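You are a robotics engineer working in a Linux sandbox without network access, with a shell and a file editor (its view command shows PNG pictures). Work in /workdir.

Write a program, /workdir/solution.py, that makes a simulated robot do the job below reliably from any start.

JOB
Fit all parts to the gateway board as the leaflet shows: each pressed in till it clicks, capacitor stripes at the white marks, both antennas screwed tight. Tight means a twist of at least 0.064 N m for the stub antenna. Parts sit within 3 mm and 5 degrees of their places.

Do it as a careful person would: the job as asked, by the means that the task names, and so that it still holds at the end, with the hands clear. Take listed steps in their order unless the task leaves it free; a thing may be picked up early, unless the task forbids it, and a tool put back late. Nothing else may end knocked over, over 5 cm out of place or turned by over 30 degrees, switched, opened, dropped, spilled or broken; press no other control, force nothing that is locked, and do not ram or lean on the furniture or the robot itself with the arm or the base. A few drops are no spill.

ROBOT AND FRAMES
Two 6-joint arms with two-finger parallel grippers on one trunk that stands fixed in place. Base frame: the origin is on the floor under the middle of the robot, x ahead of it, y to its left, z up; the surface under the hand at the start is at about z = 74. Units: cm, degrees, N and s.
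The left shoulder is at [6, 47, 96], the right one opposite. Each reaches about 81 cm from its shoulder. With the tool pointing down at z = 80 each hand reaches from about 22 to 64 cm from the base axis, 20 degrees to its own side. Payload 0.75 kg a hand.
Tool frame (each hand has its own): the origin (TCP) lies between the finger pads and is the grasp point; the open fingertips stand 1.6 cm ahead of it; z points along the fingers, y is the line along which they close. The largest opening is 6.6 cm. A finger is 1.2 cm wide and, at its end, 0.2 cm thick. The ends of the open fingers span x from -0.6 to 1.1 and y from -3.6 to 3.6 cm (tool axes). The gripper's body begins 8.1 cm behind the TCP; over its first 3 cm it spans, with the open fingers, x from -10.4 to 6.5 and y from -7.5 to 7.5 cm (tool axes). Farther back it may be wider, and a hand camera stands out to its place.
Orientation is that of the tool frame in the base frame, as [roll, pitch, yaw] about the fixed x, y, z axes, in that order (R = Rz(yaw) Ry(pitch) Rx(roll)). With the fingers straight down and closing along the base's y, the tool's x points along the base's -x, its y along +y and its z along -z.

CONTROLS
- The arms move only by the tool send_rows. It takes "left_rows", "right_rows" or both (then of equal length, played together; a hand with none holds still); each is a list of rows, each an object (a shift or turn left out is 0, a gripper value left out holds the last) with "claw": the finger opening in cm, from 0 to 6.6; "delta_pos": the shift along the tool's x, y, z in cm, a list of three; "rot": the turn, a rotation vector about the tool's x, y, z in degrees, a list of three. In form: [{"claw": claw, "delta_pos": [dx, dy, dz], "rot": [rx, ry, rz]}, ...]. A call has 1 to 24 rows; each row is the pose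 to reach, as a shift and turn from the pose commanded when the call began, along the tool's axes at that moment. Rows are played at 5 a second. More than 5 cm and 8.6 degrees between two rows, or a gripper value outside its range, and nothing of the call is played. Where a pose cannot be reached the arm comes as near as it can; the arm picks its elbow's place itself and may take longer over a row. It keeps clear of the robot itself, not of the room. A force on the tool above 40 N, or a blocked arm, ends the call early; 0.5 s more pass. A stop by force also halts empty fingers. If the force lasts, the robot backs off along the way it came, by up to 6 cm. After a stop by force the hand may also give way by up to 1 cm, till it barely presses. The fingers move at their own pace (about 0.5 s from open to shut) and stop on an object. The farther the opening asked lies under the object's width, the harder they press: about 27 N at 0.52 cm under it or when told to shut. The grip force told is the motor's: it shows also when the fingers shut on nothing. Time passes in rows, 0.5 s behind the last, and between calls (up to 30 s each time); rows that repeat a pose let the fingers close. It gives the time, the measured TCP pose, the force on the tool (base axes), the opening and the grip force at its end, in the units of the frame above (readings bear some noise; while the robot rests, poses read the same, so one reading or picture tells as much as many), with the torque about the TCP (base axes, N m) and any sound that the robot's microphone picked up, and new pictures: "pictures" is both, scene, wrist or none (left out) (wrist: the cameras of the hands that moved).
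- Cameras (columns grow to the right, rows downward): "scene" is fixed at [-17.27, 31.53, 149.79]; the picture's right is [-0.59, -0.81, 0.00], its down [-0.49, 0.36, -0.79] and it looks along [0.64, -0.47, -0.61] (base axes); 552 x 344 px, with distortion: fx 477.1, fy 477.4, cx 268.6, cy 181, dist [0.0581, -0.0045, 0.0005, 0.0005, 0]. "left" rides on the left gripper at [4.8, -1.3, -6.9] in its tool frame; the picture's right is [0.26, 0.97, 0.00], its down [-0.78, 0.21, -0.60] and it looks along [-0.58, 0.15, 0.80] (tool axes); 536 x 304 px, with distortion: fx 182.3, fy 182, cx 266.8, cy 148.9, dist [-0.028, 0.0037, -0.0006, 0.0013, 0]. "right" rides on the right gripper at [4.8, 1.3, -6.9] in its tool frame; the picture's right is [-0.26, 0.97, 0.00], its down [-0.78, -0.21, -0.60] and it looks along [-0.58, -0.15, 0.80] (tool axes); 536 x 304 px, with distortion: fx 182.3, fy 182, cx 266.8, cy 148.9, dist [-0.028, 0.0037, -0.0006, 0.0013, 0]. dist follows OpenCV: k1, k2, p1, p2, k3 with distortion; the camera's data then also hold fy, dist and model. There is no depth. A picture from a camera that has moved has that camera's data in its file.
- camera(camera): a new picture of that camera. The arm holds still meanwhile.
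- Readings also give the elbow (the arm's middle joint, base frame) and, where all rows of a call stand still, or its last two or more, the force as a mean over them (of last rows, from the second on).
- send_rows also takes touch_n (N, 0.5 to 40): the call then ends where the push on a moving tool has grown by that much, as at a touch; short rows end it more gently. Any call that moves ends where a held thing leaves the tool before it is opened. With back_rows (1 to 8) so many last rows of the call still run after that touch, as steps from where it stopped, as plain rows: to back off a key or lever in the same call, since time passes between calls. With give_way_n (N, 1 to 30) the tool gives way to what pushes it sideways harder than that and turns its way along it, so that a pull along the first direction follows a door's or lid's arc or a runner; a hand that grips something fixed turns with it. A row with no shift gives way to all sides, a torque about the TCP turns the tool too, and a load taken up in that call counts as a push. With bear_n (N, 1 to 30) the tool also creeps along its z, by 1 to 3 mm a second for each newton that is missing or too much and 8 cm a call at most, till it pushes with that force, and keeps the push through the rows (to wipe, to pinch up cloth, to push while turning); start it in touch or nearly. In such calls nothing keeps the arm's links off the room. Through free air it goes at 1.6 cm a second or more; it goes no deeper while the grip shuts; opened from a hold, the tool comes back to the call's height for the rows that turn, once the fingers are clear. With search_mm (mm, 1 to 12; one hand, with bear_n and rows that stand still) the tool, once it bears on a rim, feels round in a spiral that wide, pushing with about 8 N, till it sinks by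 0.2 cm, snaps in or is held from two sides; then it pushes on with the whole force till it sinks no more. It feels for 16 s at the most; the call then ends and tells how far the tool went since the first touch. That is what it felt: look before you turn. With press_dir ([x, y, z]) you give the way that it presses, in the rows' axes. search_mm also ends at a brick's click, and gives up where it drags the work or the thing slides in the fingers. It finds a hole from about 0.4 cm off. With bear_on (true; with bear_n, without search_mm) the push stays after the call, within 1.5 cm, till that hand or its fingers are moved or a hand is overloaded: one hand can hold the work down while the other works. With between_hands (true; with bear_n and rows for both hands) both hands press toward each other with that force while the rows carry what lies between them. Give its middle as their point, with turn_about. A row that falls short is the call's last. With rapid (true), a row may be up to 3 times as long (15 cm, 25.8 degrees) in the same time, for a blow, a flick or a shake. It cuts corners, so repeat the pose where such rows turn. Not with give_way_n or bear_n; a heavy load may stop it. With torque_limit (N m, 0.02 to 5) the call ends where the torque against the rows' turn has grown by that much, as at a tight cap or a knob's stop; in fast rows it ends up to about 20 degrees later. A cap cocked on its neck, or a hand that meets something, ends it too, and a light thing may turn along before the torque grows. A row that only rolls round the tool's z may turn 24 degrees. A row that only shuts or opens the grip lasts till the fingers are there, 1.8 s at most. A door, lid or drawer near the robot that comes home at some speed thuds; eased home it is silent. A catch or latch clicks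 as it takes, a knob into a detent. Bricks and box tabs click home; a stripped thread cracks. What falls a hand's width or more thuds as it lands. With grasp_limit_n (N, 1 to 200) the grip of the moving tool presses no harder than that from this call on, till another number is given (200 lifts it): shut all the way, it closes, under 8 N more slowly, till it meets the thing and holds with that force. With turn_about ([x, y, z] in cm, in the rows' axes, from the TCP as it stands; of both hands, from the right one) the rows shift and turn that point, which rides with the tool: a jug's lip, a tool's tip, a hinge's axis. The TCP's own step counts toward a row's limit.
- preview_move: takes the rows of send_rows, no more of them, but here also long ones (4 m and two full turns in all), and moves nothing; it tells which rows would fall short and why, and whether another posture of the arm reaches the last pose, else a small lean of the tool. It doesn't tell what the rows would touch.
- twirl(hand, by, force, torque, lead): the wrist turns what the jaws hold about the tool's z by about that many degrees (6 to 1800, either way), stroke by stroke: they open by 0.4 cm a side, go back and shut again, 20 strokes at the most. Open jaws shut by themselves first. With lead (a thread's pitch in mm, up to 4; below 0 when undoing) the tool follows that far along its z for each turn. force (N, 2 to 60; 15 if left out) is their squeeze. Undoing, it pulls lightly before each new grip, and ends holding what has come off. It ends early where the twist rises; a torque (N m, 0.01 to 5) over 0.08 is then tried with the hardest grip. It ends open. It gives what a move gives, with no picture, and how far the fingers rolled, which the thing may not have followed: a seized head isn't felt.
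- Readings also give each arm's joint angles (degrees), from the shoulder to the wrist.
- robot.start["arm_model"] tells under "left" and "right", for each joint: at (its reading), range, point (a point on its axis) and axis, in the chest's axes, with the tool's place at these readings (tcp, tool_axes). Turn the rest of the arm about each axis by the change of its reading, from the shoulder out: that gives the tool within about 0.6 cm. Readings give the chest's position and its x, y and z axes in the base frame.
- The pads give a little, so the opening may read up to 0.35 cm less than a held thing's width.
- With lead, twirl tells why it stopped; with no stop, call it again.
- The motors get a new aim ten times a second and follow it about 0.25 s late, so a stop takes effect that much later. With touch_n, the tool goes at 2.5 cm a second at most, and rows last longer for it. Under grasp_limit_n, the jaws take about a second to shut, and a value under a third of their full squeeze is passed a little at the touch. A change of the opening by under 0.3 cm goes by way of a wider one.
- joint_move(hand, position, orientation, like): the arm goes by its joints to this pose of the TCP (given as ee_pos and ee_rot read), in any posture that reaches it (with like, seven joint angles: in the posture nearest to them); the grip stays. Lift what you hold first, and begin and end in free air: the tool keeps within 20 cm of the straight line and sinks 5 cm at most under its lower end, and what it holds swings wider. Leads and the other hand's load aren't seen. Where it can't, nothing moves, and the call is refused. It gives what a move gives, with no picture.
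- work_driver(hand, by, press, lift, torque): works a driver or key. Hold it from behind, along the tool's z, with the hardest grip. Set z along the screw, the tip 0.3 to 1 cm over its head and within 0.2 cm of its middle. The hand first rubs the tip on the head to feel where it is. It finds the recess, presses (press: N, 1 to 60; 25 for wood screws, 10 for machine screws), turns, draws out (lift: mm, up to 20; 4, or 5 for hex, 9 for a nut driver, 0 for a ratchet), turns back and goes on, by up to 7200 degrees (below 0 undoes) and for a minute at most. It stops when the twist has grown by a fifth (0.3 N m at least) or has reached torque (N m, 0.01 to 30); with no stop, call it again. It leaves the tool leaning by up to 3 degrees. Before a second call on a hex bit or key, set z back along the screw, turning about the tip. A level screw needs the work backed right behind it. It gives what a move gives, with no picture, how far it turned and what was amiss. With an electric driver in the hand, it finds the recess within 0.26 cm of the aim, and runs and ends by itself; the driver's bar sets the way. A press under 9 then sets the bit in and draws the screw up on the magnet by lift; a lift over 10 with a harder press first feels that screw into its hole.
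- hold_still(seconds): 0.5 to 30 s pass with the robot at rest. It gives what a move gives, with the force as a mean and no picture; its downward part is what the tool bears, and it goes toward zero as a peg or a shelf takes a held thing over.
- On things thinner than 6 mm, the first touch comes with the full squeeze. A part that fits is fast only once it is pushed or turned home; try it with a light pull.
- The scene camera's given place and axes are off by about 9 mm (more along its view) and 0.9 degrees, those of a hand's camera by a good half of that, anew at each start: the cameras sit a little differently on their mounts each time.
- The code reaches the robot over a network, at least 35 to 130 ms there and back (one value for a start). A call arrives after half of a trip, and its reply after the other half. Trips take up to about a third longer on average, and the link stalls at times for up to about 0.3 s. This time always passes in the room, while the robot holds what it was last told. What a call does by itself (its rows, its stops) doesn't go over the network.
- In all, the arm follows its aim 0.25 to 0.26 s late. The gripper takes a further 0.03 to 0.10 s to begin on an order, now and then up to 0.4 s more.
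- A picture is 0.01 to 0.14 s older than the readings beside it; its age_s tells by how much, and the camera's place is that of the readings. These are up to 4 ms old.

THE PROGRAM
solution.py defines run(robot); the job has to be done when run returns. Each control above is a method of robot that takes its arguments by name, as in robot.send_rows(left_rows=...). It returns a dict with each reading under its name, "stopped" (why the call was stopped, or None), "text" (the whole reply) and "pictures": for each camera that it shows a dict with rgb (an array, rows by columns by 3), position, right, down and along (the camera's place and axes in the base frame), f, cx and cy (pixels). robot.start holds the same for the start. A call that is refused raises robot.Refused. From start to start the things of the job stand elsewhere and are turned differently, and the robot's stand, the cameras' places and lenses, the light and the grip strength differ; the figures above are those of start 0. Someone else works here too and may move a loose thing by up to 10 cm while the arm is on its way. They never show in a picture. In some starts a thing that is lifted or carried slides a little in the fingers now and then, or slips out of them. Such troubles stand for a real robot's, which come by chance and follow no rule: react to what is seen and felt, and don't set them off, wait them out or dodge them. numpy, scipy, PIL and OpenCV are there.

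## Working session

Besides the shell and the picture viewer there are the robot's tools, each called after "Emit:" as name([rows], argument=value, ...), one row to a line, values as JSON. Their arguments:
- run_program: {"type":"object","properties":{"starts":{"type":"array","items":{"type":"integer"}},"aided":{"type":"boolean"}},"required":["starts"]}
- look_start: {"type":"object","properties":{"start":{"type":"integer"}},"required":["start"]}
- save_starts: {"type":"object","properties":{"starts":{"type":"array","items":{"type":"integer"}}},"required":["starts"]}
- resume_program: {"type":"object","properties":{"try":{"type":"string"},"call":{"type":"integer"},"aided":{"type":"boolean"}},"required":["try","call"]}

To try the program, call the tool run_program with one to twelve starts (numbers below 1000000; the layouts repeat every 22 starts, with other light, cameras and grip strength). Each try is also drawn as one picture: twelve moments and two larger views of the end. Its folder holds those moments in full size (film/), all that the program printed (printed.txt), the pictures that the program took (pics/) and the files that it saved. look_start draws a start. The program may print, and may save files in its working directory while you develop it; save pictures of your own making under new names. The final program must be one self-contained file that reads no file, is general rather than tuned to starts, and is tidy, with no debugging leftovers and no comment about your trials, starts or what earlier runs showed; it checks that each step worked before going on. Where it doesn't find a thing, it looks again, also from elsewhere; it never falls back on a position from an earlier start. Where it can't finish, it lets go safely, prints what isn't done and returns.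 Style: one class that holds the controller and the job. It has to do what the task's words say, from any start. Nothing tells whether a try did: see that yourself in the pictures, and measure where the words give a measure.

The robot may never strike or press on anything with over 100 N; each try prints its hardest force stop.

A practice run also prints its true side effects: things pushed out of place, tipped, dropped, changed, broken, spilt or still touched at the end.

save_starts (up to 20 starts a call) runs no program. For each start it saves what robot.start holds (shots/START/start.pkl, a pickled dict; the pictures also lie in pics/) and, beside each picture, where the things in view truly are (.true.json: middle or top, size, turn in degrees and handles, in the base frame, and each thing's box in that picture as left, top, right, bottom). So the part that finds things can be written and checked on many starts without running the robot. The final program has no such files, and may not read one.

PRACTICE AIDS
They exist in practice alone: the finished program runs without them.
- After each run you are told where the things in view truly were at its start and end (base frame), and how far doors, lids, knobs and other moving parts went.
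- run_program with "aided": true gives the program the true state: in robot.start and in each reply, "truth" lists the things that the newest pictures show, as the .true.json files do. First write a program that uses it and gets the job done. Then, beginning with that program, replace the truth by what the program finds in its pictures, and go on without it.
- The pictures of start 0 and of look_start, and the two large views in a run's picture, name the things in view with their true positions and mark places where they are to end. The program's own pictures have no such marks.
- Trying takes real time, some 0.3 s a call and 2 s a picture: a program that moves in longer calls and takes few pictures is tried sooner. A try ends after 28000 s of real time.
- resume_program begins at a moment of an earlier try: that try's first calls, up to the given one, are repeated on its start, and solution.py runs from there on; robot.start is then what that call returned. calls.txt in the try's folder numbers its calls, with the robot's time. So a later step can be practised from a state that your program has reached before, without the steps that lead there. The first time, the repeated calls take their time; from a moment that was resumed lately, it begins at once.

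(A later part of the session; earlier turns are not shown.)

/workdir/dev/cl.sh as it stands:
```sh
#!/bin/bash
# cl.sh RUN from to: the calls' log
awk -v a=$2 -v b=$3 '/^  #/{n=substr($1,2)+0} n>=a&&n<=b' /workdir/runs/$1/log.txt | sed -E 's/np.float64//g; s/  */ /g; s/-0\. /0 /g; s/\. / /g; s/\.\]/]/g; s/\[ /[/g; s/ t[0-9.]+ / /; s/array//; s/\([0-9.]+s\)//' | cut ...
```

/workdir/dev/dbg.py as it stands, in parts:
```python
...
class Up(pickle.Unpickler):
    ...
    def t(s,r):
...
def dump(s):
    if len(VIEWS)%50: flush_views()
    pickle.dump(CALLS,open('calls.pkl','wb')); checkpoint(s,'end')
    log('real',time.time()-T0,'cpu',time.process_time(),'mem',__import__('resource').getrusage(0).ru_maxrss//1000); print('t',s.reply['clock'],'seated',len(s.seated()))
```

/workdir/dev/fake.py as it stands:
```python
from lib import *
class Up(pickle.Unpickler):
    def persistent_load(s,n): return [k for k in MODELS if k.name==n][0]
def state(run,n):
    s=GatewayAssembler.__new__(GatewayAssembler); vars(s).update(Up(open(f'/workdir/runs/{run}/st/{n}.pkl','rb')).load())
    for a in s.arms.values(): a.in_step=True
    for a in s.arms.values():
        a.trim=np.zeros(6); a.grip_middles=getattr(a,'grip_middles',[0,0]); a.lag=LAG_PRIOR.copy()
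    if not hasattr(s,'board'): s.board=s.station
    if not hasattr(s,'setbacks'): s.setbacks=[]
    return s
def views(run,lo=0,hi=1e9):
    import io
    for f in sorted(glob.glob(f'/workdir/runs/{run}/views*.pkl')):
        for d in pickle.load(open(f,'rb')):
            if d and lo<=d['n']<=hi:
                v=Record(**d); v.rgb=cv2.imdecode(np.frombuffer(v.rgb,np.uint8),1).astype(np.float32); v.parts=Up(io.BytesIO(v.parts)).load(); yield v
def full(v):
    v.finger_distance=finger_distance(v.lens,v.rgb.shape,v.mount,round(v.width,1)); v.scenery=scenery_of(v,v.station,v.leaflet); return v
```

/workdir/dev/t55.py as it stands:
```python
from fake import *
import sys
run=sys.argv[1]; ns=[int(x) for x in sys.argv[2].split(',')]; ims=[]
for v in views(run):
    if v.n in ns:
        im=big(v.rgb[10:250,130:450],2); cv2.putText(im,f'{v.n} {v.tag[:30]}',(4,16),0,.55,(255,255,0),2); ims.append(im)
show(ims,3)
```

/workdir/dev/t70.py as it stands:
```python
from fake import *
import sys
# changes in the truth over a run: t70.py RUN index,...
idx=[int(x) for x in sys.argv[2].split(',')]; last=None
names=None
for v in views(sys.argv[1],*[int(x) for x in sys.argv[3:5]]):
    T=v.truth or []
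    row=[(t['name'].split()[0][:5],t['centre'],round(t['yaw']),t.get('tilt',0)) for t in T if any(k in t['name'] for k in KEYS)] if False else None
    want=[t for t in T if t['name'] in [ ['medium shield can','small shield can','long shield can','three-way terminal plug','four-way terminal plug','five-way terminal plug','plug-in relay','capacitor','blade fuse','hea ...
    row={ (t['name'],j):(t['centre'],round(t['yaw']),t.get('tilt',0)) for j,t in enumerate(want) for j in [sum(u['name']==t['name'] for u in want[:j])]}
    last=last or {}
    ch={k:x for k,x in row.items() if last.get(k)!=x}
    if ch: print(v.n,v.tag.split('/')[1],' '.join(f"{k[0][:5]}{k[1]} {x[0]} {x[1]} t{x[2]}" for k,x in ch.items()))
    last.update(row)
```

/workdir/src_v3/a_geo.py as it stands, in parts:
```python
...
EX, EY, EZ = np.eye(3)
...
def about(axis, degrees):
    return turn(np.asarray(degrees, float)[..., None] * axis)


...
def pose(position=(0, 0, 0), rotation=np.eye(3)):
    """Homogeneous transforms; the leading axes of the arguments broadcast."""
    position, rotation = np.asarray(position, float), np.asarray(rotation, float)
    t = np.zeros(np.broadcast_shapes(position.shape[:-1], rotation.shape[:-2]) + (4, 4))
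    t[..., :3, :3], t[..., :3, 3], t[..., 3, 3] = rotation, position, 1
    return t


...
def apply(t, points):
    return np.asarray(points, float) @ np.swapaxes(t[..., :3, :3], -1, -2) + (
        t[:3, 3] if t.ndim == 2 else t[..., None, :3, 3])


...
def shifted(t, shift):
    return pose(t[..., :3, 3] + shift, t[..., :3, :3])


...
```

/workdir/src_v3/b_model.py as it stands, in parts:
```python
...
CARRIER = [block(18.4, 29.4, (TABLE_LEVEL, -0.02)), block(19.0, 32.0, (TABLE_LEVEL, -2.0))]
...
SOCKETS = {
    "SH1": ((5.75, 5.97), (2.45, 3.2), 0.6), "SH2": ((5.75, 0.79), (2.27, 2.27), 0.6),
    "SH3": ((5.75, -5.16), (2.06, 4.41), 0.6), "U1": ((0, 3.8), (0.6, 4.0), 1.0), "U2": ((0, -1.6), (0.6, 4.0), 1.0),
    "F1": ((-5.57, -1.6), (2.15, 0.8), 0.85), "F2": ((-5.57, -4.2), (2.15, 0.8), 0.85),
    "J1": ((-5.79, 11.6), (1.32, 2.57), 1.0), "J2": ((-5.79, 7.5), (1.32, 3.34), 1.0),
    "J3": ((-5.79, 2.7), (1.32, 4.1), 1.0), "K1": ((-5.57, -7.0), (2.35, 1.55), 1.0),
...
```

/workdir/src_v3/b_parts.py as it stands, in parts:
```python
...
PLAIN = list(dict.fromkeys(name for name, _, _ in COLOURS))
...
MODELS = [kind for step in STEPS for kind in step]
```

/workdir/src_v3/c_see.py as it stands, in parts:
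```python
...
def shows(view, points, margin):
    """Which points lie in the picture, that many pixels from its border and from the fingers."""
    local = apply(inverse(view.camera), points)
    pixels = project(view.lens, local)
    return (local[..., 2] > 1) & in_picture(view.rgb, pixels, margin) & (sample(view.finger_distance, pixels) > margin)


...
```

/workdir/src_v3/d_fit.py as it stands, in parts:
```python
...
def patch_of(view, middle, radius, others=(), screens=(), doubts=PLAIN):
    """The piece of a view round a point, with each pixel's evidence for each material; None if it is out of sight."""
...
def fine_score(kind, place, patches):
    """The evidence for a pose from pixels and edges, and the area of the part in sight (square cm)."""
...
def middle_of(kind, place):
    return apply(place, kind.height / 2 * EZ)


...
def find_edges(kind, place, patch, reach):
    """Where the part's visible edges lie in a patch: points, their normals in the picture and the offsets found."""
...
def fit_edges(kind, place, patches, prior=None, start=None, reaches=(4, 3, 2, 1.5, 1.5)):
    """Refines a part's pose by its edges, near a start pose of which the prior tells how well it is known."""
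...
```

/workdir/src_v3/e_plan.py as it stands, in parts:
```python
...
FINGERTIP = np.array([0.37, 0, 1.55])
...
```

```bash
cd /workdir; dev/cl.sh 025_start12 197 335 175 | grep -v "line_up\|creep/pick\|CHECKP" | sed 's/stops so far.*//' | cut -c1-200 | head -120
```

```text
 #197 rest/let_go r [-0.68 -1.6 2.68] z [0.18 0 -0.98] F [9 8 -3] w 3.91 0.1 
 #198 lift/let_go r [-0.69 -1.52 6.22] z [0.18 0 -0.98] F [1 0 -5] w 3.91 0.0 
PLAN blue fuse [38.7 8.8 74.2] up[0 1 0.05] m1.14 ex -> left None more1 slant 7>7 w1.85+1.4 tip[0 0 1.27] y[1 0 0] camup 0.1>0.1 
 #199 travel/park r [-4.53 -24.65 18.8 ] z [0.1 -0.02 -0.99] F [9 3 -0] w 3.91 0.0 
 #200 travel/park r [-18.27 -36.97 21.91] z [0.05 0 -1 ] F [6 0 0] w 3.91 0.2 
 #201 travel/go_over l [-10.24 18.08 1.57] z [-0.1 0.07 -0.99] F [-1 1 2] w 6.6 0.0 
 #202 rest/pick l [-10.18 18.16 1.6 ] z [-0.1 0.07 -0.99] F [-2 5 -1] w 3.27 0.0 
 #208 rest/pick l [-9.82 18.26 -1.02] z [-0.1 0.06 -0.99] F [1 -4 1] w 1.8 28.1 
 #209 lift/pick l* [-11.23 19.3 0.5 ] rv [79.6 41.3 43.3] F [0 0 -5] w 1.8 28.5 
REFIT 1.19 [0.02 0 0.01 0 -0.02 0 ] 
 #210 travel/go_over l* [-25.39 14.55 -1.31] rv [78.2 45.3 47.7] F [0 1 3] w 1.8 28.0 
REFIT 1.22 [0 0 0 0 0 0] 
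 #211 creep/lay_down l* [-25.32 14.55 -2.33] rv [78 45.3 48.1] F [-4 10 9] w 1.8 27.6 
 #212 creep/lay_down l* [-25.3 14.54 -2.33] rv [77.9 45.2 48 ] F [-4 12 9] w 1.8 28.1 
 #213 rest/let_go l [-23.54 13.89 -0.92] z [-0.1 0.06 -0.99] F [2 -4 0] w 3.31 0.1 
 #214 lift/let_go l [-23.55 13.77 2.7 ] z [-0.1 0.06 -0.99] F [-1 0 -6] w 3.32 0.0 
 #215 travel/look_from l [-23.44 13.88 1.82] z [-0.21 0 -0.98] F [1 -1 4] w 3.32 0.1 
 #216 rest/look_from l [-23.45 13.83 1.84] z [-0.21 0 -0.98] F [3 -5 -3] w 6.59 0.1 
 #217 travel/look_from l [-21.4 15.21 8.34] z [-0.3 -0.11 -0.95] F [5 -9 -3] w 6.59 0.0 
 #218 travel/look_from l [-23.42 15.26 1.5 ] z [-0.35 -0.2 -0.91] F [-1 3 2] w 6.59 0.0 
PERCEIVE blue fuse [24.6 4.2 74.2] up[0 1 0.06] m1.24 ex; orange radio card [25.1 40.9 75.8] up[0 0 -1] m0.21 
PLAN blue fuse [24.6 4.2 74.2] up[0 1 0.06] m1.24 ex -> right F2 more0 slant 37>50 w1.85+1.4 tip[0 0.12 1.27] y[1 0 0] camup 0.6>-0.8 
 #219 travel/park l [-18.67 56.88 21.93] z [0.04 0 -1 ] F [7 0 2] w 6.59 0.0 
 #220 rest/pick r [-18.46 -37.09 21.84] z [0.04 0 -1 ] F [3 -1 1] w 6.62 0.0 
 #221 travel/go_over r [-23.54 13.34 1.12] z [-0.52 0.3 -0.8 ] F [-8 -10 4] w 6.62 0.0 
PERCEIVE 
TROUBLE the blue fuse has been moved
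 #222 travel/look_from r [1.81 -30.11 2.68] z [-0.35 0.21 -0.91] F [1 0 4] w 6.62 0.1 
 #223 travel/look_from r [0.32 -27.06 7.07] z [-0.25 -0.32 -0.91] F [12 3 -3] w 6.62 0.0 
 #224 travel/look_from r [1.47 -27.64 2.63] z [0 -0.59 -0.81] F [-9 -3 4] w 6.62 0.1 
PERCEIVE capacitor [52.7 -35.9 75.6] up[0.12 -0.99 0 ] m0.81 ex; relay [50.2 -39.3 76.2] up[0 0 1] m1.05 ex 
 #225 travel/park r [-18.35 -36.9 21.91] z [0.05 0 -1 ] F [7 1 2] w 6.62 0.1 
 #226 travel/look_from l [-18.34 37.09 3.04] z [0.18 0.11 -0.98] F [0 -1 2] w 6.59 0.1 
 #227 travel/look_from l [-17.36 35.46 2.78] z [0 0.4 -0.91] F [1 -1 4] w 6.59 0.1 
PERCEIVE relay [31.9 27.2 75.7] up[0 0 1] m1.01 ex; antenna [43.1 12.6 76 ] up[0.9 -0.26 0.34] m1.14 lean 
 #228 travel/look_from l [-18.76 0.5 3.12] z [0.2 -0.35 -0.91] F [-6 12 3] w 6.59 0.1 
 #229 travel/look_from l [-16.44 1.14 2.49] z [-0.29 -0.51 -0.81] F [2 -1 4] w 6.59 0.1 
PERCEIVE relay [31.3 -10.9 75.7] up[0 -0.01 1 ] m0.98 ex; blue fuse [24.7 4.2 74.2] up[0 1 0.06] m0.90; red fuse [45.7 -30.8 75.4] up[-0.25 -0.96 0.12] m0.70 lean 
 #230 travel/park l [-18.52 57.02 21.82] z [0.04 0 -1 ] F [7 -2 1] w 6.59 0.0 
 #231 travel/look_from r [-2.37 -20.72 1.92] z [-0.35 -0.2 -0.92] F [-10 -6 3] w 6.62 0.0 
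PERCEIVE red fuse [46.7 -32 74.6] up[-0.02 0.99 0.14] m1.40 lean 
 #232 travel/look_from r [-2.23 -21.9 1.37] z [0 -0.21 -0.98] F [-1 0 2] w 6.62 0.1 
 #233 travel/look_from r [-2.57 -21.86 8.09] z [-0.04 0.03 -1 ] F [10 4 -4] w 6.62 0.0 
 #234 travel/look_from r [-2.53 -22.07 1.41] z [0 0.21 -0.98] F [1 -1 4] w 6.62 0.1 
PERCEIVE red fuse [46.7 -32 74.8] up[0 1 0.05] m1.28 ex 
 #235 travel/look_from r [-2.76 -19.82 1.98] z [0 -0.41 -0.91] F [2 0 4] w 6.62 0.0 
PERCEIVE red fuse [46.7 -32 74.8] up[0 1 0.05] m1.24 ex 
PLAN red fuse [46.7 -32 74.8] up[0 1 0.05] m1.24 ex NONE 
PLAN_SNATCH red fuse [46.7 -32 74.8] up[0 1 0.05] m1.24 ex right cost 6.4 slant 0 y[-0.11 -0.05 0.99] w1.2 o2.9 
 #236 travel/go_over r [-1.88 -22.05 1.97] z [0.01 0 -1 ] F [1 1 3] w 6.62 0.1 
 #237 rest/pick r [-1.93 -22.07 1.93] z [0 0 -1] F [-5 -3 -1] w 2.9 0.0 
 #241 rest/pick r [-1.84 -22.03 -0.5 ] z [0 0 -1] F [-5 -3 0] w 1.81 28.3 
 #242 lift/pick r* [-2.46 -23.17 1.09] rv [16.3 119.3 119.2] F [0 0 -6] w 1.81 27.9 
REFIT 1.05 [-0.5 0 0.75 0.01 -4.47 0.02] 
 #243 travel/go_over r* [-20.36 -25.84 -1.24] rv [36.4 101.2 107 ] F [1 2 4] w 1.81 27.8 
REFIT 1.15 [0 0 0 0 0 0] 
 #244 creep/lay_down r* [-20.37 -26.02 -2.66] rv [37 101.4 106.4] F [-4 1 5] w 1.8 28.0 
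 #245 rest/let_go r [-19.48 -25.11 -0.51] z [-0.02 0.09 -1 ] F [-1 -1 -1] w 3.28 0.1 
 #246 lift/let_go r [-19.5 -25.15 2.88] z [-0.02 0.09 -1 ] F [-1 0 -8] w 3.28 0.1 
 #247 travel/look_from r [-19.66 -25.35 0.87] z [-0.21 0 -0.98] F [2 0 3] w 3.28 0.0 
 #248 rest/look_from r [-19.64 -25.33 0.84] z [-0.21 0 -0.98] F [-1 -1 0] w 6.6 0.1 
PERCEIVE red fuse [28.5 -35.4 74.2] up[0 1 0.06] m1.37 
 #249 travel/look_from r [-20.33 -25.42 0.86] z [-0.21 0 -0.98] F [6 2 -5] w 6.6 0.1 
 #250 travel/look_from r [-20.09 -25.91 0.91] z [0 0 -1] F [2 1 3] w 6.6 0.0 
PERCEIVE red fuse [28.5 -35.3 74.2] up[0 1 0.05] m1.22 ex 
PLAN red fuse [28.5 -35.3 74.2] up[0 1 0.05] m1.22 ex -> right None more1 slant 7>7 w1.85+1.4 tip[0 0 1.27] y[1 0 0] camup 0.1>0.1 
 #251 travel/go_over r [-19.9 -24.81 1.63] z [-0.09 -0.09 -0.99] F [-1 -1 3] w 6.6 0.1 
 #252 rest/pick r [-19.94 -24.76 1.6 ] z [-0.09 -0.09 -0.99] F [-3 -1 -1] w 3.2 0.0 
 #256 rest/pick r [-19.72 -24.63 -0.98] z [-0.08 -0.09 -0.99] F [3 1 1] w 1.8 28.2 
 #257 lift/pick r* [-20.88 -25.92 0.45] rv [37.6 99.5 105.8] F [-1 -2 -6] w 1.8 27.9 
REFIT 1.16 [0.05 -0.01 0.02 0 0.02 0 ] 
 #258 travel/go_over r* [-19.97 -23.76 -1.34] rv [86 15.5 15.8] F [0 1 4] w 1.8 27.5 
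REFIT 1.13 [0 0 0 0 0 0] 
 #259 creep/lay_down r* [-19.82 -23.79 -2.45] rv [85.9 15.3 16.4] F [-6 -4 16] w 1.8 27.6 
 #260 rest/let_go r [-19.03 -25.52 -0.96] z [-0.04 0.11 -0.99] F [1 -2 0] w 3.21 0.5 
 #261 lift/let_go r [-18.81 -25.42 2.53] z [-0.03 0.12 -0.99] F [0 0 -6] w 3.21 0.1 
 #262 travel/look_from r [-19.59 -24.72 0.95] z [-0.1 0.18 -0.98] F [2 0 4] w 3.21 0.1 
 #263 rest/look_from r [-19.61 -24.72 0.93] z [-0.1 0.18 -0.98] F [0 -1 -3] w 6.6 0.1 
 #264 travel/look_from r [-19.92 -24.25 0.9 ] z [0 -0.21 -0.98] F [2 0 4] w 6.6 0.1 
PERCEIVE red fuse [29.4 -34.6 74.3] up[0 1 0.05] m1.27 ex 
 #265 travel/look_from r [-20.22 -25.34 4.69] z [-0.22 0.07 -0.97] F [1 2 2] w 6.6 0.1 
 #266 travel/look_from r [-18.4 -25.36 0.69] z [-0.21 0.35 -0.91] F [1 0 4] w 6.6 0.2 
PERCEIVE red fuse [29.4 -34.6 74.3] up[0 1 0.06] m1.12 ex; purple radio card [29 -4.9 75.7] up[0 1 -0] m0.28 
PLAN red fuse [29.4 -34.6 74.3] up[0 1 0.06] m1.12 ex -> right F1 more0 slant 57>30 w1.85+1.4 tip[0 0.24 1.27] y[-1 0 0] camup -0.8>0.5 
 #267 travel/go_over r [1.52 -32.9 12.76] z [0.74 0.22 -0.64] F [1 1 3] w 6.6 0.1 
 #268 travel/go_over r [-18.76 -25.84 1.57] z [-0.3 0.78 -0.55] F [-3 1 5] w 6.6 0.0 
PERCEIVE 
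TROUBLE the red fuse has been moved
 #269 travel/look_from r [11.65 -27.42 10.08] z [0.73 0.15 -0.67] F [-6 -3 5] w 6.6 0.2 
 #270 travel/look_from r [4.19 -19.91 2.05] z [0.17 -0.11 -0.98] F [-9 -5 3] w 6.6 0.0 
 #271 travel/look_from r [4.83 -21.25 2.22] z [0 0.41 -0.91] F [2 -1 3] w 6.6 0.1 
PERCEIVE capacitor [54.2 -30 75.6] up[-0.97 0.25 0 ] m0.93 ex 
 #272 travel/look_from r [-18.98 3.13 9.45] z [-0.35 0.2 -0.91] F [4 4 -4] w 6.6 0.0 
 #273 travel/look_from r [-20.66 9.56 9.56] z [-0.35 0.2 -0.91] F [-6 -11 -0] w 6.6 0.1 
 #274 travel/look_from r [-8.71 4 9.89] z [-0.2 0.36 -0.91] F [11 10 -3] w 6.6 0.0 
PERCEIVE blue fuse [24.6 4.3 74.2] up[0 1 0.05] m0.60; red fuse [29.4 -34.7 74.2] up[0 1 0.06] m0.73 
SEARCH (False,) 
 #275 travel/look_from r [-19.67 -24.9 1.01] z [-0.1 0.18 -0.98] F [3 1 4] w 6.6 0.0 
 #276 travel/look_from r [-20.07 -24.52 0.91] z [0 -0.21 -0.98] F [2 0 3] w 6.6 0.0 
PERCEIVE red fuse [29.4 -34.6 74.3] up[0 1 0.05] m1.27 ex 
 #277 travel/look_from r [-20.82 -26.06 4.34] z [-0.33 0.11 -0.94] F [-6 -1 2] w 6.6 0.0 
 #278 travel/look_from r [-18.03 -26.11 0.4 ] z [-0.29 0.51 -0.81] F [-5 0 4] w 6.6 0.1 
PERCEIVE red fuse [29.4 -34.6 74.3] up[0 1 0.05] m1.01 ex 
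PLAN red fuse [29.4 -34.6 74.3] up[0 1 0.05] m1.01 ex -> right F1 more0 slant 37>50 w1.85+1.4 tip[0 0.12 1.27] y[1 0 0] camup 0.6>-0.8 
 #279 travel/go_over r [-18.52 -26.11 5.25] z [-0.25 0.54 -0.81] F [6 0 -4] w 6.6 0.0 
 #280 travel/go_over r [-18.88 -26.12 1.19] z [-0.21 0.56 -0.8 ] F [-5 1 4] w 6.6 0.0 
 #281 rest/pick r [-18.83 -26.1 1.19] z [-0.21 0.56 -0.8 ] F [-2 0 3] w 3.15 0.0 
 #286 rest/pick r [-19.23 -26.23 -1.16] z [-0.21 0.57 -0.79] F [-1 -2 1] w 1.83 25.9 
 #287 lift/pick r* [-20.3 -23.83 0.53] rv [86.3 15.9 16.9] F [4 1 -7] w 1.82 25.4 
REFIT -0.10 [-0.07 0 -0.02 0 -0.01 0 ] 
TROUBLE the red fuse does not sit in the hand as planned
 #288 rest/recover r* [-20.33 -23.9 0.53] rv [86.4 16.1 16.9] F [-1 1 -3] w 1.82 25.9 
 #289 lift/recover r* [-20.33 -23.92 3.05] rv [86.2 16 16.6] F [1 0 -6] w 1.82 25.6 
 #290 travel/go_over r* [-18.91 -23.9 -1.22] rv [86.5 -0.3 0.5] F [-1 0 4] w 1.82 25.9 
REFIT -0.11 [0 0 0 0 0 -0] 
 #291 creep/lay_down r* [-19.3 -23.88 -2.42] rv [87.2 0.1 0.5] F [-2 -2 15] w 1.82 25.6 
 #292 rest/let_go r [-18.96 -26.42 -1.13] z [0.01 0.6 -0.8 ] F [1 1 -2] w 3.29 0.0 
 #293 lift/let_go r [-19.06 -26.44 2.35] z [0.01 0.6 -0.8 ] F [4 0 -7] w 3.33 0.1 
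 #294 travel/look_from r [-19.66 -26.45 4.88] z [-0.07 0.38 -0.92] F [0 -1 -5] w 3.33 0.1 
 #295 travel/look_from r [-18.96 -25.67 0.78] z [0 0.21 -0.98] F [2 0 4] w 3.33 0.1 
```

```bash
cd /workdir/dev; python t55.py 025_start12 218,221,266,268,280,287
```

```text
(no output)
```

View /workdir/v/a.png

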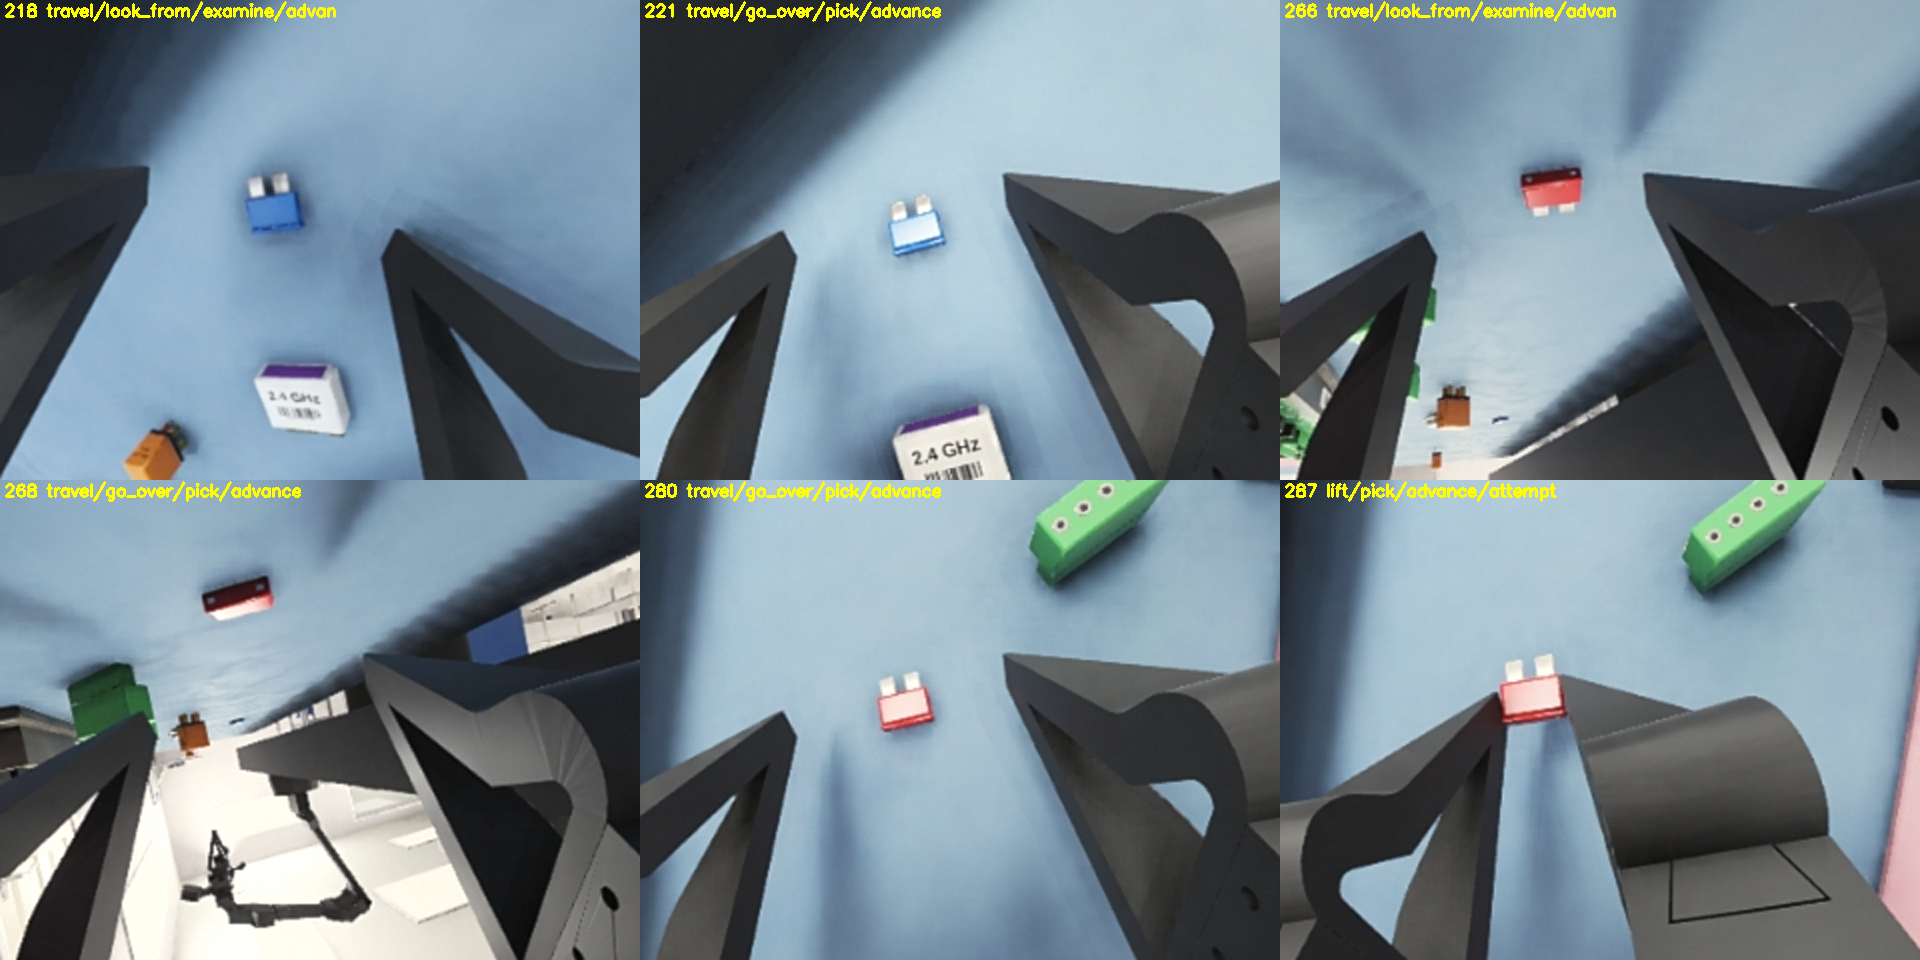

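```bash
cd /workdir; grep -c "" runs/02*/log.txt | tr '\n' ' '; echo; grep -n "lost its\|thud\|left the\|slipped\|leaves" runs/0*/log.txt | cut -c1-210 | head -20; ls runs/025_start0 | head -30; cat runs/025_start0/printed.txt | head; grep -h "REFIT" runs/02[2345]*/log.txt | awk '{gsub(/[\[\]]/," "); if (($3*$3+$4*$4+$5*$5)>0.06) print}' | head -30
```

```text
runs/020_start1/log.txt:383 runs/021_start0/log.txt:2222 runs/021_start12/log.txt:2057 runs/021_start2/log.txt:2124 runs/021_start5/log.txt:1810 runs/022_start1/log.txt:14 runs/023_start1/log.txt:143 runs/024_start3/log.txt:724 runs/024_start4/log.txt:755 runs/024_start7/log.txt:791 runs/024_start9/log.txt:713 runs/025_start0/log.txt:2110 runs/025_start12/log.txt:1879 runs/025_start2/log.txt:2308 runs/025_start5/log.txt:2342 
runs/018_start4/log.txt:369:  #272 t600.0 rest/look_from r* [-27.5    4.79   8.34] rv [ 81.  -33.7  35.5] F [ 1.  1. -1.] w 6.62 0.0  heard: thud
runs/021_start12/log.txt:1111:  #799 t1644.6 travel/go_over r* [  9.39 -15.41   8.22] rv [-48.2  77.8  46.5] F [-17.  -8.  -0.] w 0.0 19.7  stops so far: 1, the hardest at 48 N | stopped in row 6 (right hand): 
runs/021_start12/log.txt:1112:TROUBLE the right hand lost its part
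runs/021_start2/log.txt:802:TROUBLE the right hand lost its part
runs/021_start5/log.txt:1678:  #1264 t2448.4 rest/let_go r [ 3.22 20.04 32.  ] z [ 0.6   0.8  -0.06] F [ 1. -0. -5.] w 2.61 0.1  heard: thud, thud | stops so far: 1, the hardest at 40 N
calls.pkl
calls.txt
film
film.png
log.txt
pics
printed.txt
solution.py
st
views00.pkl
views01.pkl
views02.pkl
views03.pkl
views04.pkl
views05.pkl
views06.pkl
views07.pkl
views08.pkl
views09.pkl
views10.pkl
views11.pkl
Not done: medium can in SH1, relay in K3, capacitor in C1, capacitor in C2, orange radio card in M1, purple radio card in M2, antenna in ANT1, antenna in ANT2.
t 2705.7 seated 11
REFIT 1.15   0.17  0.03 -0.6   0.06 -6.94  0.05  
REFIT 0.73   0.18  0.03  0.25  8.69 -1.61 -8.27  0.7430936300816743
REFIT 1.05  -0.5  -0.    0.75  0.01 -4.47  0.02  
REFIT 0.98   0.83 -0.    0.71 -1.38 35.5   2.72  0.6481668829082978
REFIT 1.08   0.29  0.   -0.09 -0.    3.68  0.    
```

```bash
cd /workdir; dev/cl.sh 021_start12 795 800 330; dev/cl.sh 021_start2 1 3000 330 | grep -B5 "lost its"; sed -n 1,12p runs/025_start0/calls.txt | cut -c1-200
```

```text
 #795 creep/pick r [11.87 -11.87 2.13] z [0.04 0.03 -1 ] F [-17 -7 5] w 3.85 0.0 stops so far: 1, the hardest at 48 N
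 #796 creep/line_up r [11.83 -11.89 2.12] z [0.03 0.02 -1 ] F [4 2 -1] w 3.85 0.2 stops so far: 1, the hardest at 48 N
 #797 rest/pick r [11.78 -11.99 2.11] z [0.03 0.03 -1 ] F [18 8 2] w 0.96 28.3 stops so far: 1, the hardest at 48 N
 #798 lift/pick r* [10.41 -13.59 2.6 ] rv [-55.6 74.9 53.5] F [3 2 -8] w 0.96 28.2 stops so far: 1, the hardest at 48 N
REFIT 0.80 [-0.01 -0.11 -0.02 0.09 -0.15 -0.17] 
 #799 travel/go_over r* [9.39 -15.41 8.22] rv [-48.2 77.8 46.5] F [-17 -8 -0] w 0.0 19.7 stops so far: 1, the hardest at 48 N | stopped in row 6 (right hand): the held thing left the tool; the commanded pose is now the measured one
TROUBLE the right hand lost its part
 #800 rest/recover r [10.62 -14.01 9.71] z [0.02 0.03 -1 ] F [-18 -8 -1] w 1.0 0.1 stops so far: 1, the hardest at 48 N
 #590 creep/line_up r [-9.31 0.86 2.48] z [-0.48 0.55 -0.68] F [-4 0 6] w 5.19 0.5 stops so far: 1, the hardest at 40 N
 #591 creep/line_up r [-9.3 0.84 2.52] z [-0.48 0.55 -0.68] F [-1 -1 6] w 5.18 0.1 stops so far: 1, the hardest at 40 N
 #592 creep/line_up r [-9.29 0.83 2.52] z [-0.48 0.55 -0.68] F [-2 1 5] w 5.19 0.3 stops so far: 1, the hardest at 40 N
 #593 rest/pick r [-9.13 0.65 2.56] z [-0.47 0.56 -0.68] F [-3 -2 3] w 3.56 24.8 stops so far: 1, the hardest at 40 N
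 #594 lift/pick r* [-9 0.49 2.84] rv [-24.3 -60.9 -43.7] F [8 1 -6] w 2.76 0.0 stops so far: 1, the hardest at 40 N
TROUBLE the right hand lost its part
1 1.8 s joint_move
2 3.6 s joint_move
3 3.7 s camera
4 6.3 s send_rows
5 11.2 s send_rows
6 14.5 s send_rows
7 17.1 s send_rows
8 22.2 s send_rows
9 26.2 s send_rows
10 31.1 s send_rows
11 35.8 s send_rows
12 39.4 s send_rows
```

```bash
cd /workdir/dev; python t70.py 025_start0 0 130 300; python - <<'E'
from fake import *
import sys
for run in ['021_start0','021_start2','021_start5','021_start12','024_start3','024_start4','024_start7','024_start9','025_start0','025_start2','025_start5','025_start12']:
    last=None; out=[]
    for v in views(run):
        b=[t for t in (v.truth or []) if 'board' in t['name'] and 'carrier' not in t['name']]
        if b:
            x=(tuple(b[0]['centre']),round(b[0]['yaw'],1))
            if x!=last: out.append(f'{v.n}:{x[0]} {x[1]}'); last=x
    print(run,' '.join(out[:12]))
print([t['name'] for t in v.truth])
E
python t55.py 025_start0 145,160,177,192,194,214
```

```text
131 look_from mediu0 [28.0, -0.2, 74.6] -89 t0
143 pick mediu0 [28.1, 0.0, 77.8] -89 t1
144 go_over mediu0 [58.7, -18.9, 79.2] -90 t0
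145 insert mediu0 [58.7, -19.1, 78.1] -90 t1
160 stands_in mediu0 [59.1, -18.7, 78.5] -90 t4
161 insert mediu0 [59.3, -18.6, 79.4] -90 t4
162 insert mediu0 [58.9, -19.0, 78.7] -90 t4
177 stands_in mediu0 [58.2, -19.3, 77.8] -90 t2
178 insert mediu0 [58.2, -19.3, 79.3] -90 t2
179 insert mediu0 [58.7, -19.3, 78.3] -90 t4
192 stands_in mediu0 [58.4, -19.0, 77.6] -90 t4
194 let_go mediu0 [58.4, -19.0, 77.4] -90 t10
214 go_over mediu0 [58.3, -19.1, 77.4] -90 t10
021_start0 
021_start2 
021_start5 
021_start12 
024_start3 
024_start4 
024_start7 
024_start9 
025_start0 
025_start2 
025_start5 
025_start12 
['medium shield can', 'small shield can', 'long shield can', 'heat sink', 'heat sink', 'blade fuse', 'blade fuse', 'three-way terminal plug', 'four-way terminal plug', 'five-way terminal plug', 'plug-in relay', 'plug-in relay', 'plug-in relay', 'capacitor', 'capacitor', 'radio card']
```

View /workdir/v/a.png

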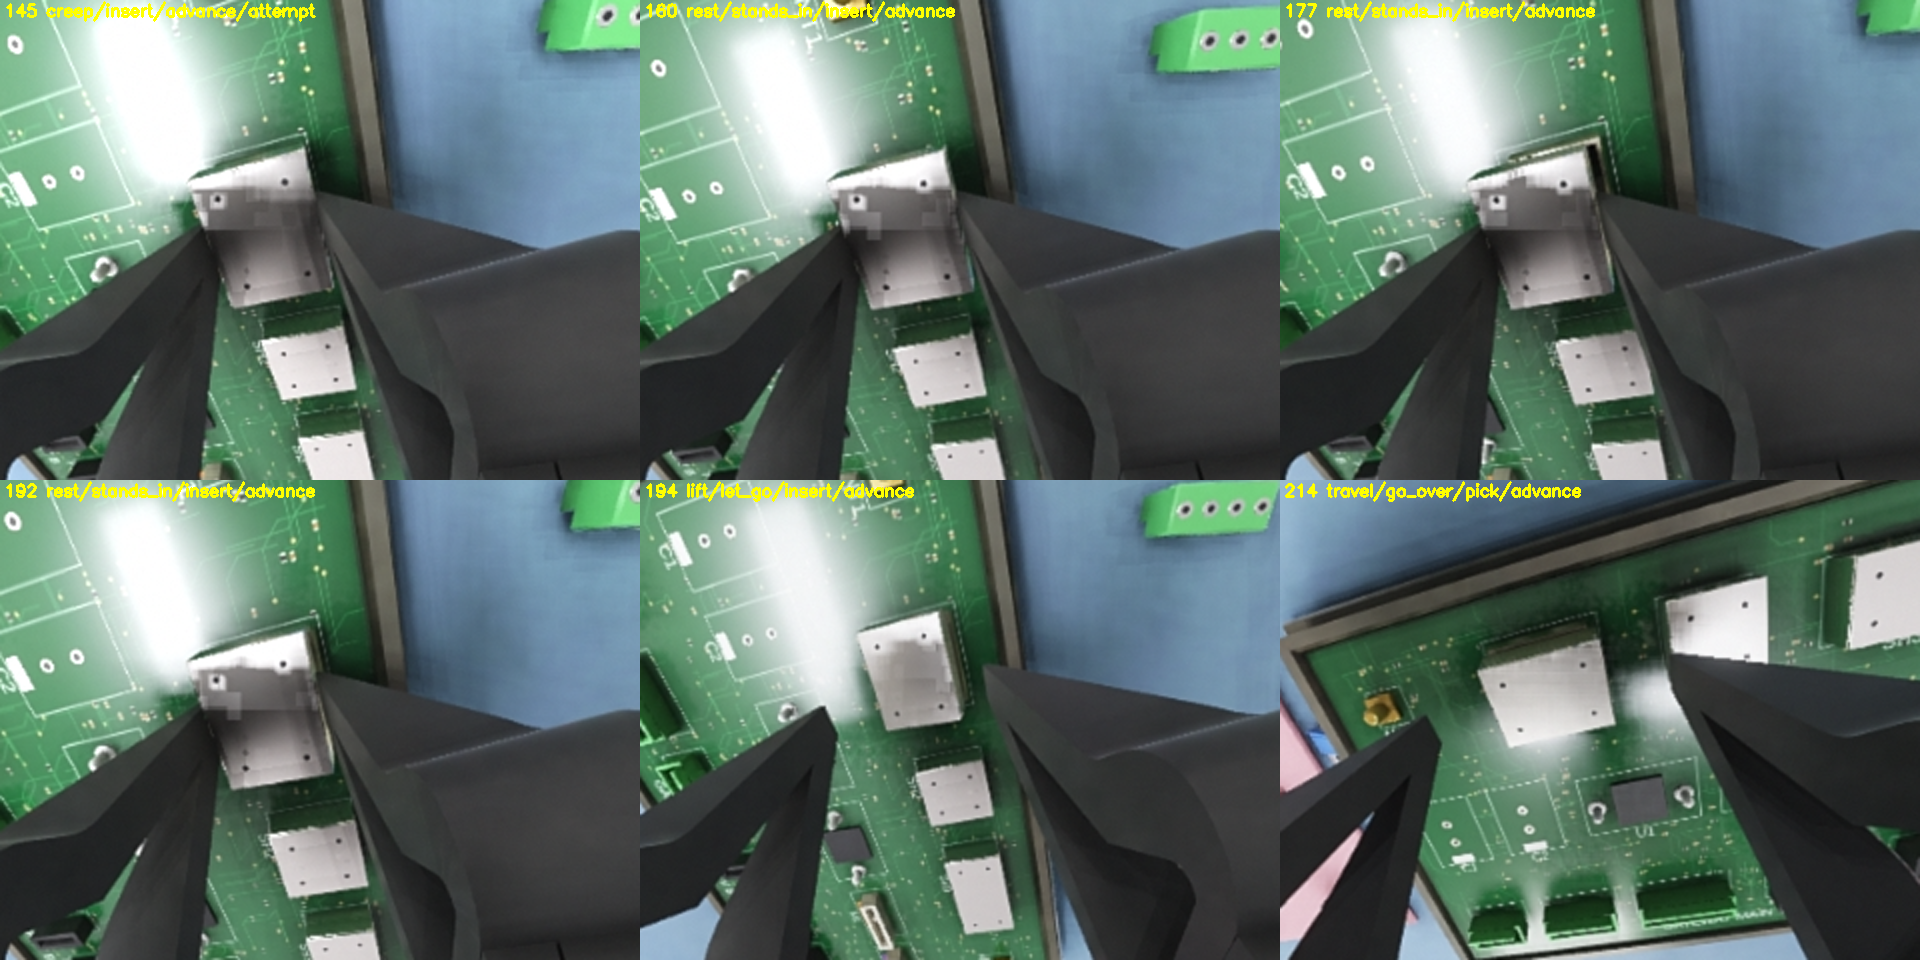

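```bash
cd /workdir/dev; cat > t92.py <<'E'
# presence evidence: colour match and edge support, for present and absent parts
from fake import *
import sys,collections
np.set_printoptions(precision=2,suppress=True,linewidth=200)
R=collections.defaultdict(list); rng=np.random.default_rng(0)
def ev(kind,place,v,others,doubts,fit=True):
    m=middle_of(kind,place)
    if not shows(v,m,10) or np.linalg.norm(v.camera[:3,3]-m)>19: return None
    p=patch_of(v,m,3.2,others,[(CARRIER[0],v.station)] if m[2]<76.6 else [],doubts)
    if not p: return None
    if fit: place=fit_edges(kind,place,[p],np.diag(1/np.square([.12,.12,.08,1,1,2])),reaches=(3,2))[0]
    sc,most=fine_score(kind,place,[p]); e=find_edges(kind,place,p,1.5)
    if most<kind.area/2 or e.weights.sum()<8: return None
    return sc/most,(e.weights*e.strength*np.exp(-e.errors**2/2)).sum()/e.weights.sum(),v.n
for run,hi in [('025_start0',750),('025_start2',515),('025_start12',700),('025_start5',208),('024_start3',900),('024_start9',900),('024_start4',900),('024_start7',900)]:
    for v in views(run,40,hi):
        tag=v.tag
        if not('go_over/pick' in tag or 'let_go/insert' in tag): continue
        full(v); loose=[p for p in v.parts if p.state!='held']
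        if 'pick' in tag:
            tip=apply(v.tool,FINGERTIP); p=min(loose,key=lambda p:np.linalg.norm(middle_of(p.kind,p.place)-tip)); o=[q for q in loose if q is not p]
            r=ev(p.kind,p.place,v,o,PLAIN); R['mat',p.kind.name.split()[-1],1]+=[(*r,run)] if r else []
            a=rng.uniform(0,360); r=ev(p.kind,shifted(p.place,about(EZ,a)@(4.5*EX)),v,loose,PLAIN); R['mat',p.kind.name.split()[-1],0]+=[(*r,run)] if r else []
        else:
            for k in MODELS:
                for so in k.sockets:
                    p=[p for p in loose if p.state=='seated' and p.socket==so]; seat=v.station@pose(k.seat+(*SOCKETS[so][0],0))
                    r=ev(k,seat,v,[q for q in loose if not p or q is not p[0]],['green']); R['board',k.name.split()[-1],len(p)]+=[(*r,run)] if r else []
pickle.dump(dict(R),open('R92.pkl','wb'))
for k in sorted(R):
    if R[k]: A=np.array([r[:2] for r in R[k]]); print(k,len(A),'colour',np.percentile(A[:,0],[0,10,50,90,100]),'edge',np.percentile(A[:,1],[0,10,50,90,100]))
E
time python t92.py
```

```text
('board', 'antenna', 0) 21 colour [-0.94 -0.92 -0.88 -0.73 -0.25] edge [0.16 0.18 0.2  0.27 0.3 ]
('board', 'antenna', 1) 1 colour [1.1 1.1 1.1 1.1 1.1] edge [0.8 0.8 0.8 0.8 0.8]
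('board', 'can', 0) 25 colour [-1.51 -1.01 -0.82  0.11  0.86] edge [0.28 0.36 0.43 0.63 0.69]
('board', 'can', 1) 29 colour [0.76 0.87 1.07 1.27 1.38] edge [0.52 0.71 0.88 0.94 0.96]
('board', 'capacitor', 0) 36 colour [-0.88 -0.87 -0.81 -0.54 -0.12] edge [0.06 0.15 0.22 0.29 0.33]
('board', 'capacitor', 1) 9 colour [0.19 0.68 1.   1.09 1.09] edge [0.54 0.66 0.82 0.87 0.87]
('board', 'card', 0) 28 colour [-0.61 -0.47 -0.33 -0.04  0.01] edge [0.21 0.27 0.35 0.45 0.52]
('board', 'card', 1) 3 colour [1.11 1.13 1.2  1.25 1.27] edge [0.65 0.65 0.65 0.72 0.74]
('board', 'fuse', 0) 30 colour [-0.68 -0.64 -0.47 -0.19  0.11] edge [0.25 0.31 0.4  0.58 0.65]
('board', 'fuse', 1) 24 colour [0.03 0.36 0.74 1.18 1.41] edge [0.46 0.54 0.61 0.78 0.81]
('board', 'plug', 0) 43 colour [-0.16 -0.07  0.02  0.15  0.29] edge [0.26 0.29 0.35 0.47 0.56]
('board', 'plug', 1) 46 colour [0.08 0.11 0.25 0.5  0.57] edge [0.36 0.43 0.53 0.72 0.77]
('board', 'relay', 0) 35 colour [-0.65 -0.51 -0.39 -0.3  -0.2 ] edge [0.18 0.3  0.45 0.55 0.65]
('board', 'relay', 1) 13 colour [0.72 0.92 1.14 1.22 1.23] edge [0.67 0.7  0.75 0.87 0.96]
('board', 'sink', 0) 25 colour [-0.77 -0.73 -0.54 -0.37 -0.25] edge [0.24 0.28 0.34 0.48 0.55]
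('board', 'sink', 1) 13 colour [0.19 0.39 0.63 0.86 0.92] edge [0.49 0.5  0.62 0.74 0.8 ]
('mat', 'antenna', 0) 1 colour [-1. -1. -1. -1. -1.] edge [0.35 0.35 0.35 0.35 0.35]
('mat', 'antenna', 1) 2 colour [0.83 0.85 0.91 0.97 0.98] edge [0.7  0.7  0.74 0.77 0.78]
('mat', 'can', 0) 14 colour [-1.29 -1.17 -1.13 -0.94 -0.73] edge [0.05 0.06 0.09 0.1  0.14]
('mat', 'can', 1) 18 colour [-0.2   0.9   1.22  1.32  1.45] edge [0.42 0.55 0.82 0.9  0.98]
('mat', 'capacitor', 0) 16 colour [-1.06 -1.   -0.76 -0.54 -0.41] edge [0.06 0.06 0.08 0.17 0.18]
('mat', 'capacitor', 1) 21 colour [0.4  0.68 0.93 1.08 1.19] edge [0.34 0.7  0.82 0.91 0.94]
('mat', 'card', 0) 2 colour [-1.23 -1.22 -1.17 -1.12 -1.11] edge [0.07 0.08 0.08 0.08 0.08]
('mat', 'card', 1) 3 colour [1.09 1.1  1.16 1.23 1.24] edge [0.56 0.58 0.68 0.68 0.68]
('mat', 'fuse', 0) 18 colour [-1.3  -1.21 -1.13 -1.   -0.82] edge [0.05 0.06 0.08 0.13 0.18]
('mat', 'fuse', 1) 25 colour [-0.04  0.06  0.44  1.28  1.34] edge [0.66 0.68 0.76 0.83 0.85]
('mat', 'plug', 0) 24 colour [-1.24 -1.15 -1.04 -0.97 -0.8 ] edge [0.05 0.06 0.07 0.12 0.14]
('mat', 'plug', 1) 28 colour [0.89 1.   1.23 1.39 1.69] edge [0.42 0.46 0.65 0.74 0.84]
('mat', 'relay', 0) 6 colour [-1.09 -1.09 -1.09 -1.05 -1.04] edge [0.05 0.06 0.06 0.07 0.07]
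('mat', 'relay', 1) 10 colour [0.95 1.02 1.15 1.21 1.21] edge [0.66 0.66 0.72 0.78 0.79]
('mat', 'sink', 0) 5 colour [-0.77 -0.77 -0.76 -0.74 -0.73] edge [0.06 0.06 0.07 0.09 0.1 ]
('mat', 'sink', 1) 7 colour [0.96 0.98 1.   1.11 1.2 ] edge [0.71 0.72 0.75 0.8  0.82]
real	0m32.083s
user	0m31.435s
sys	0m0.696s
```

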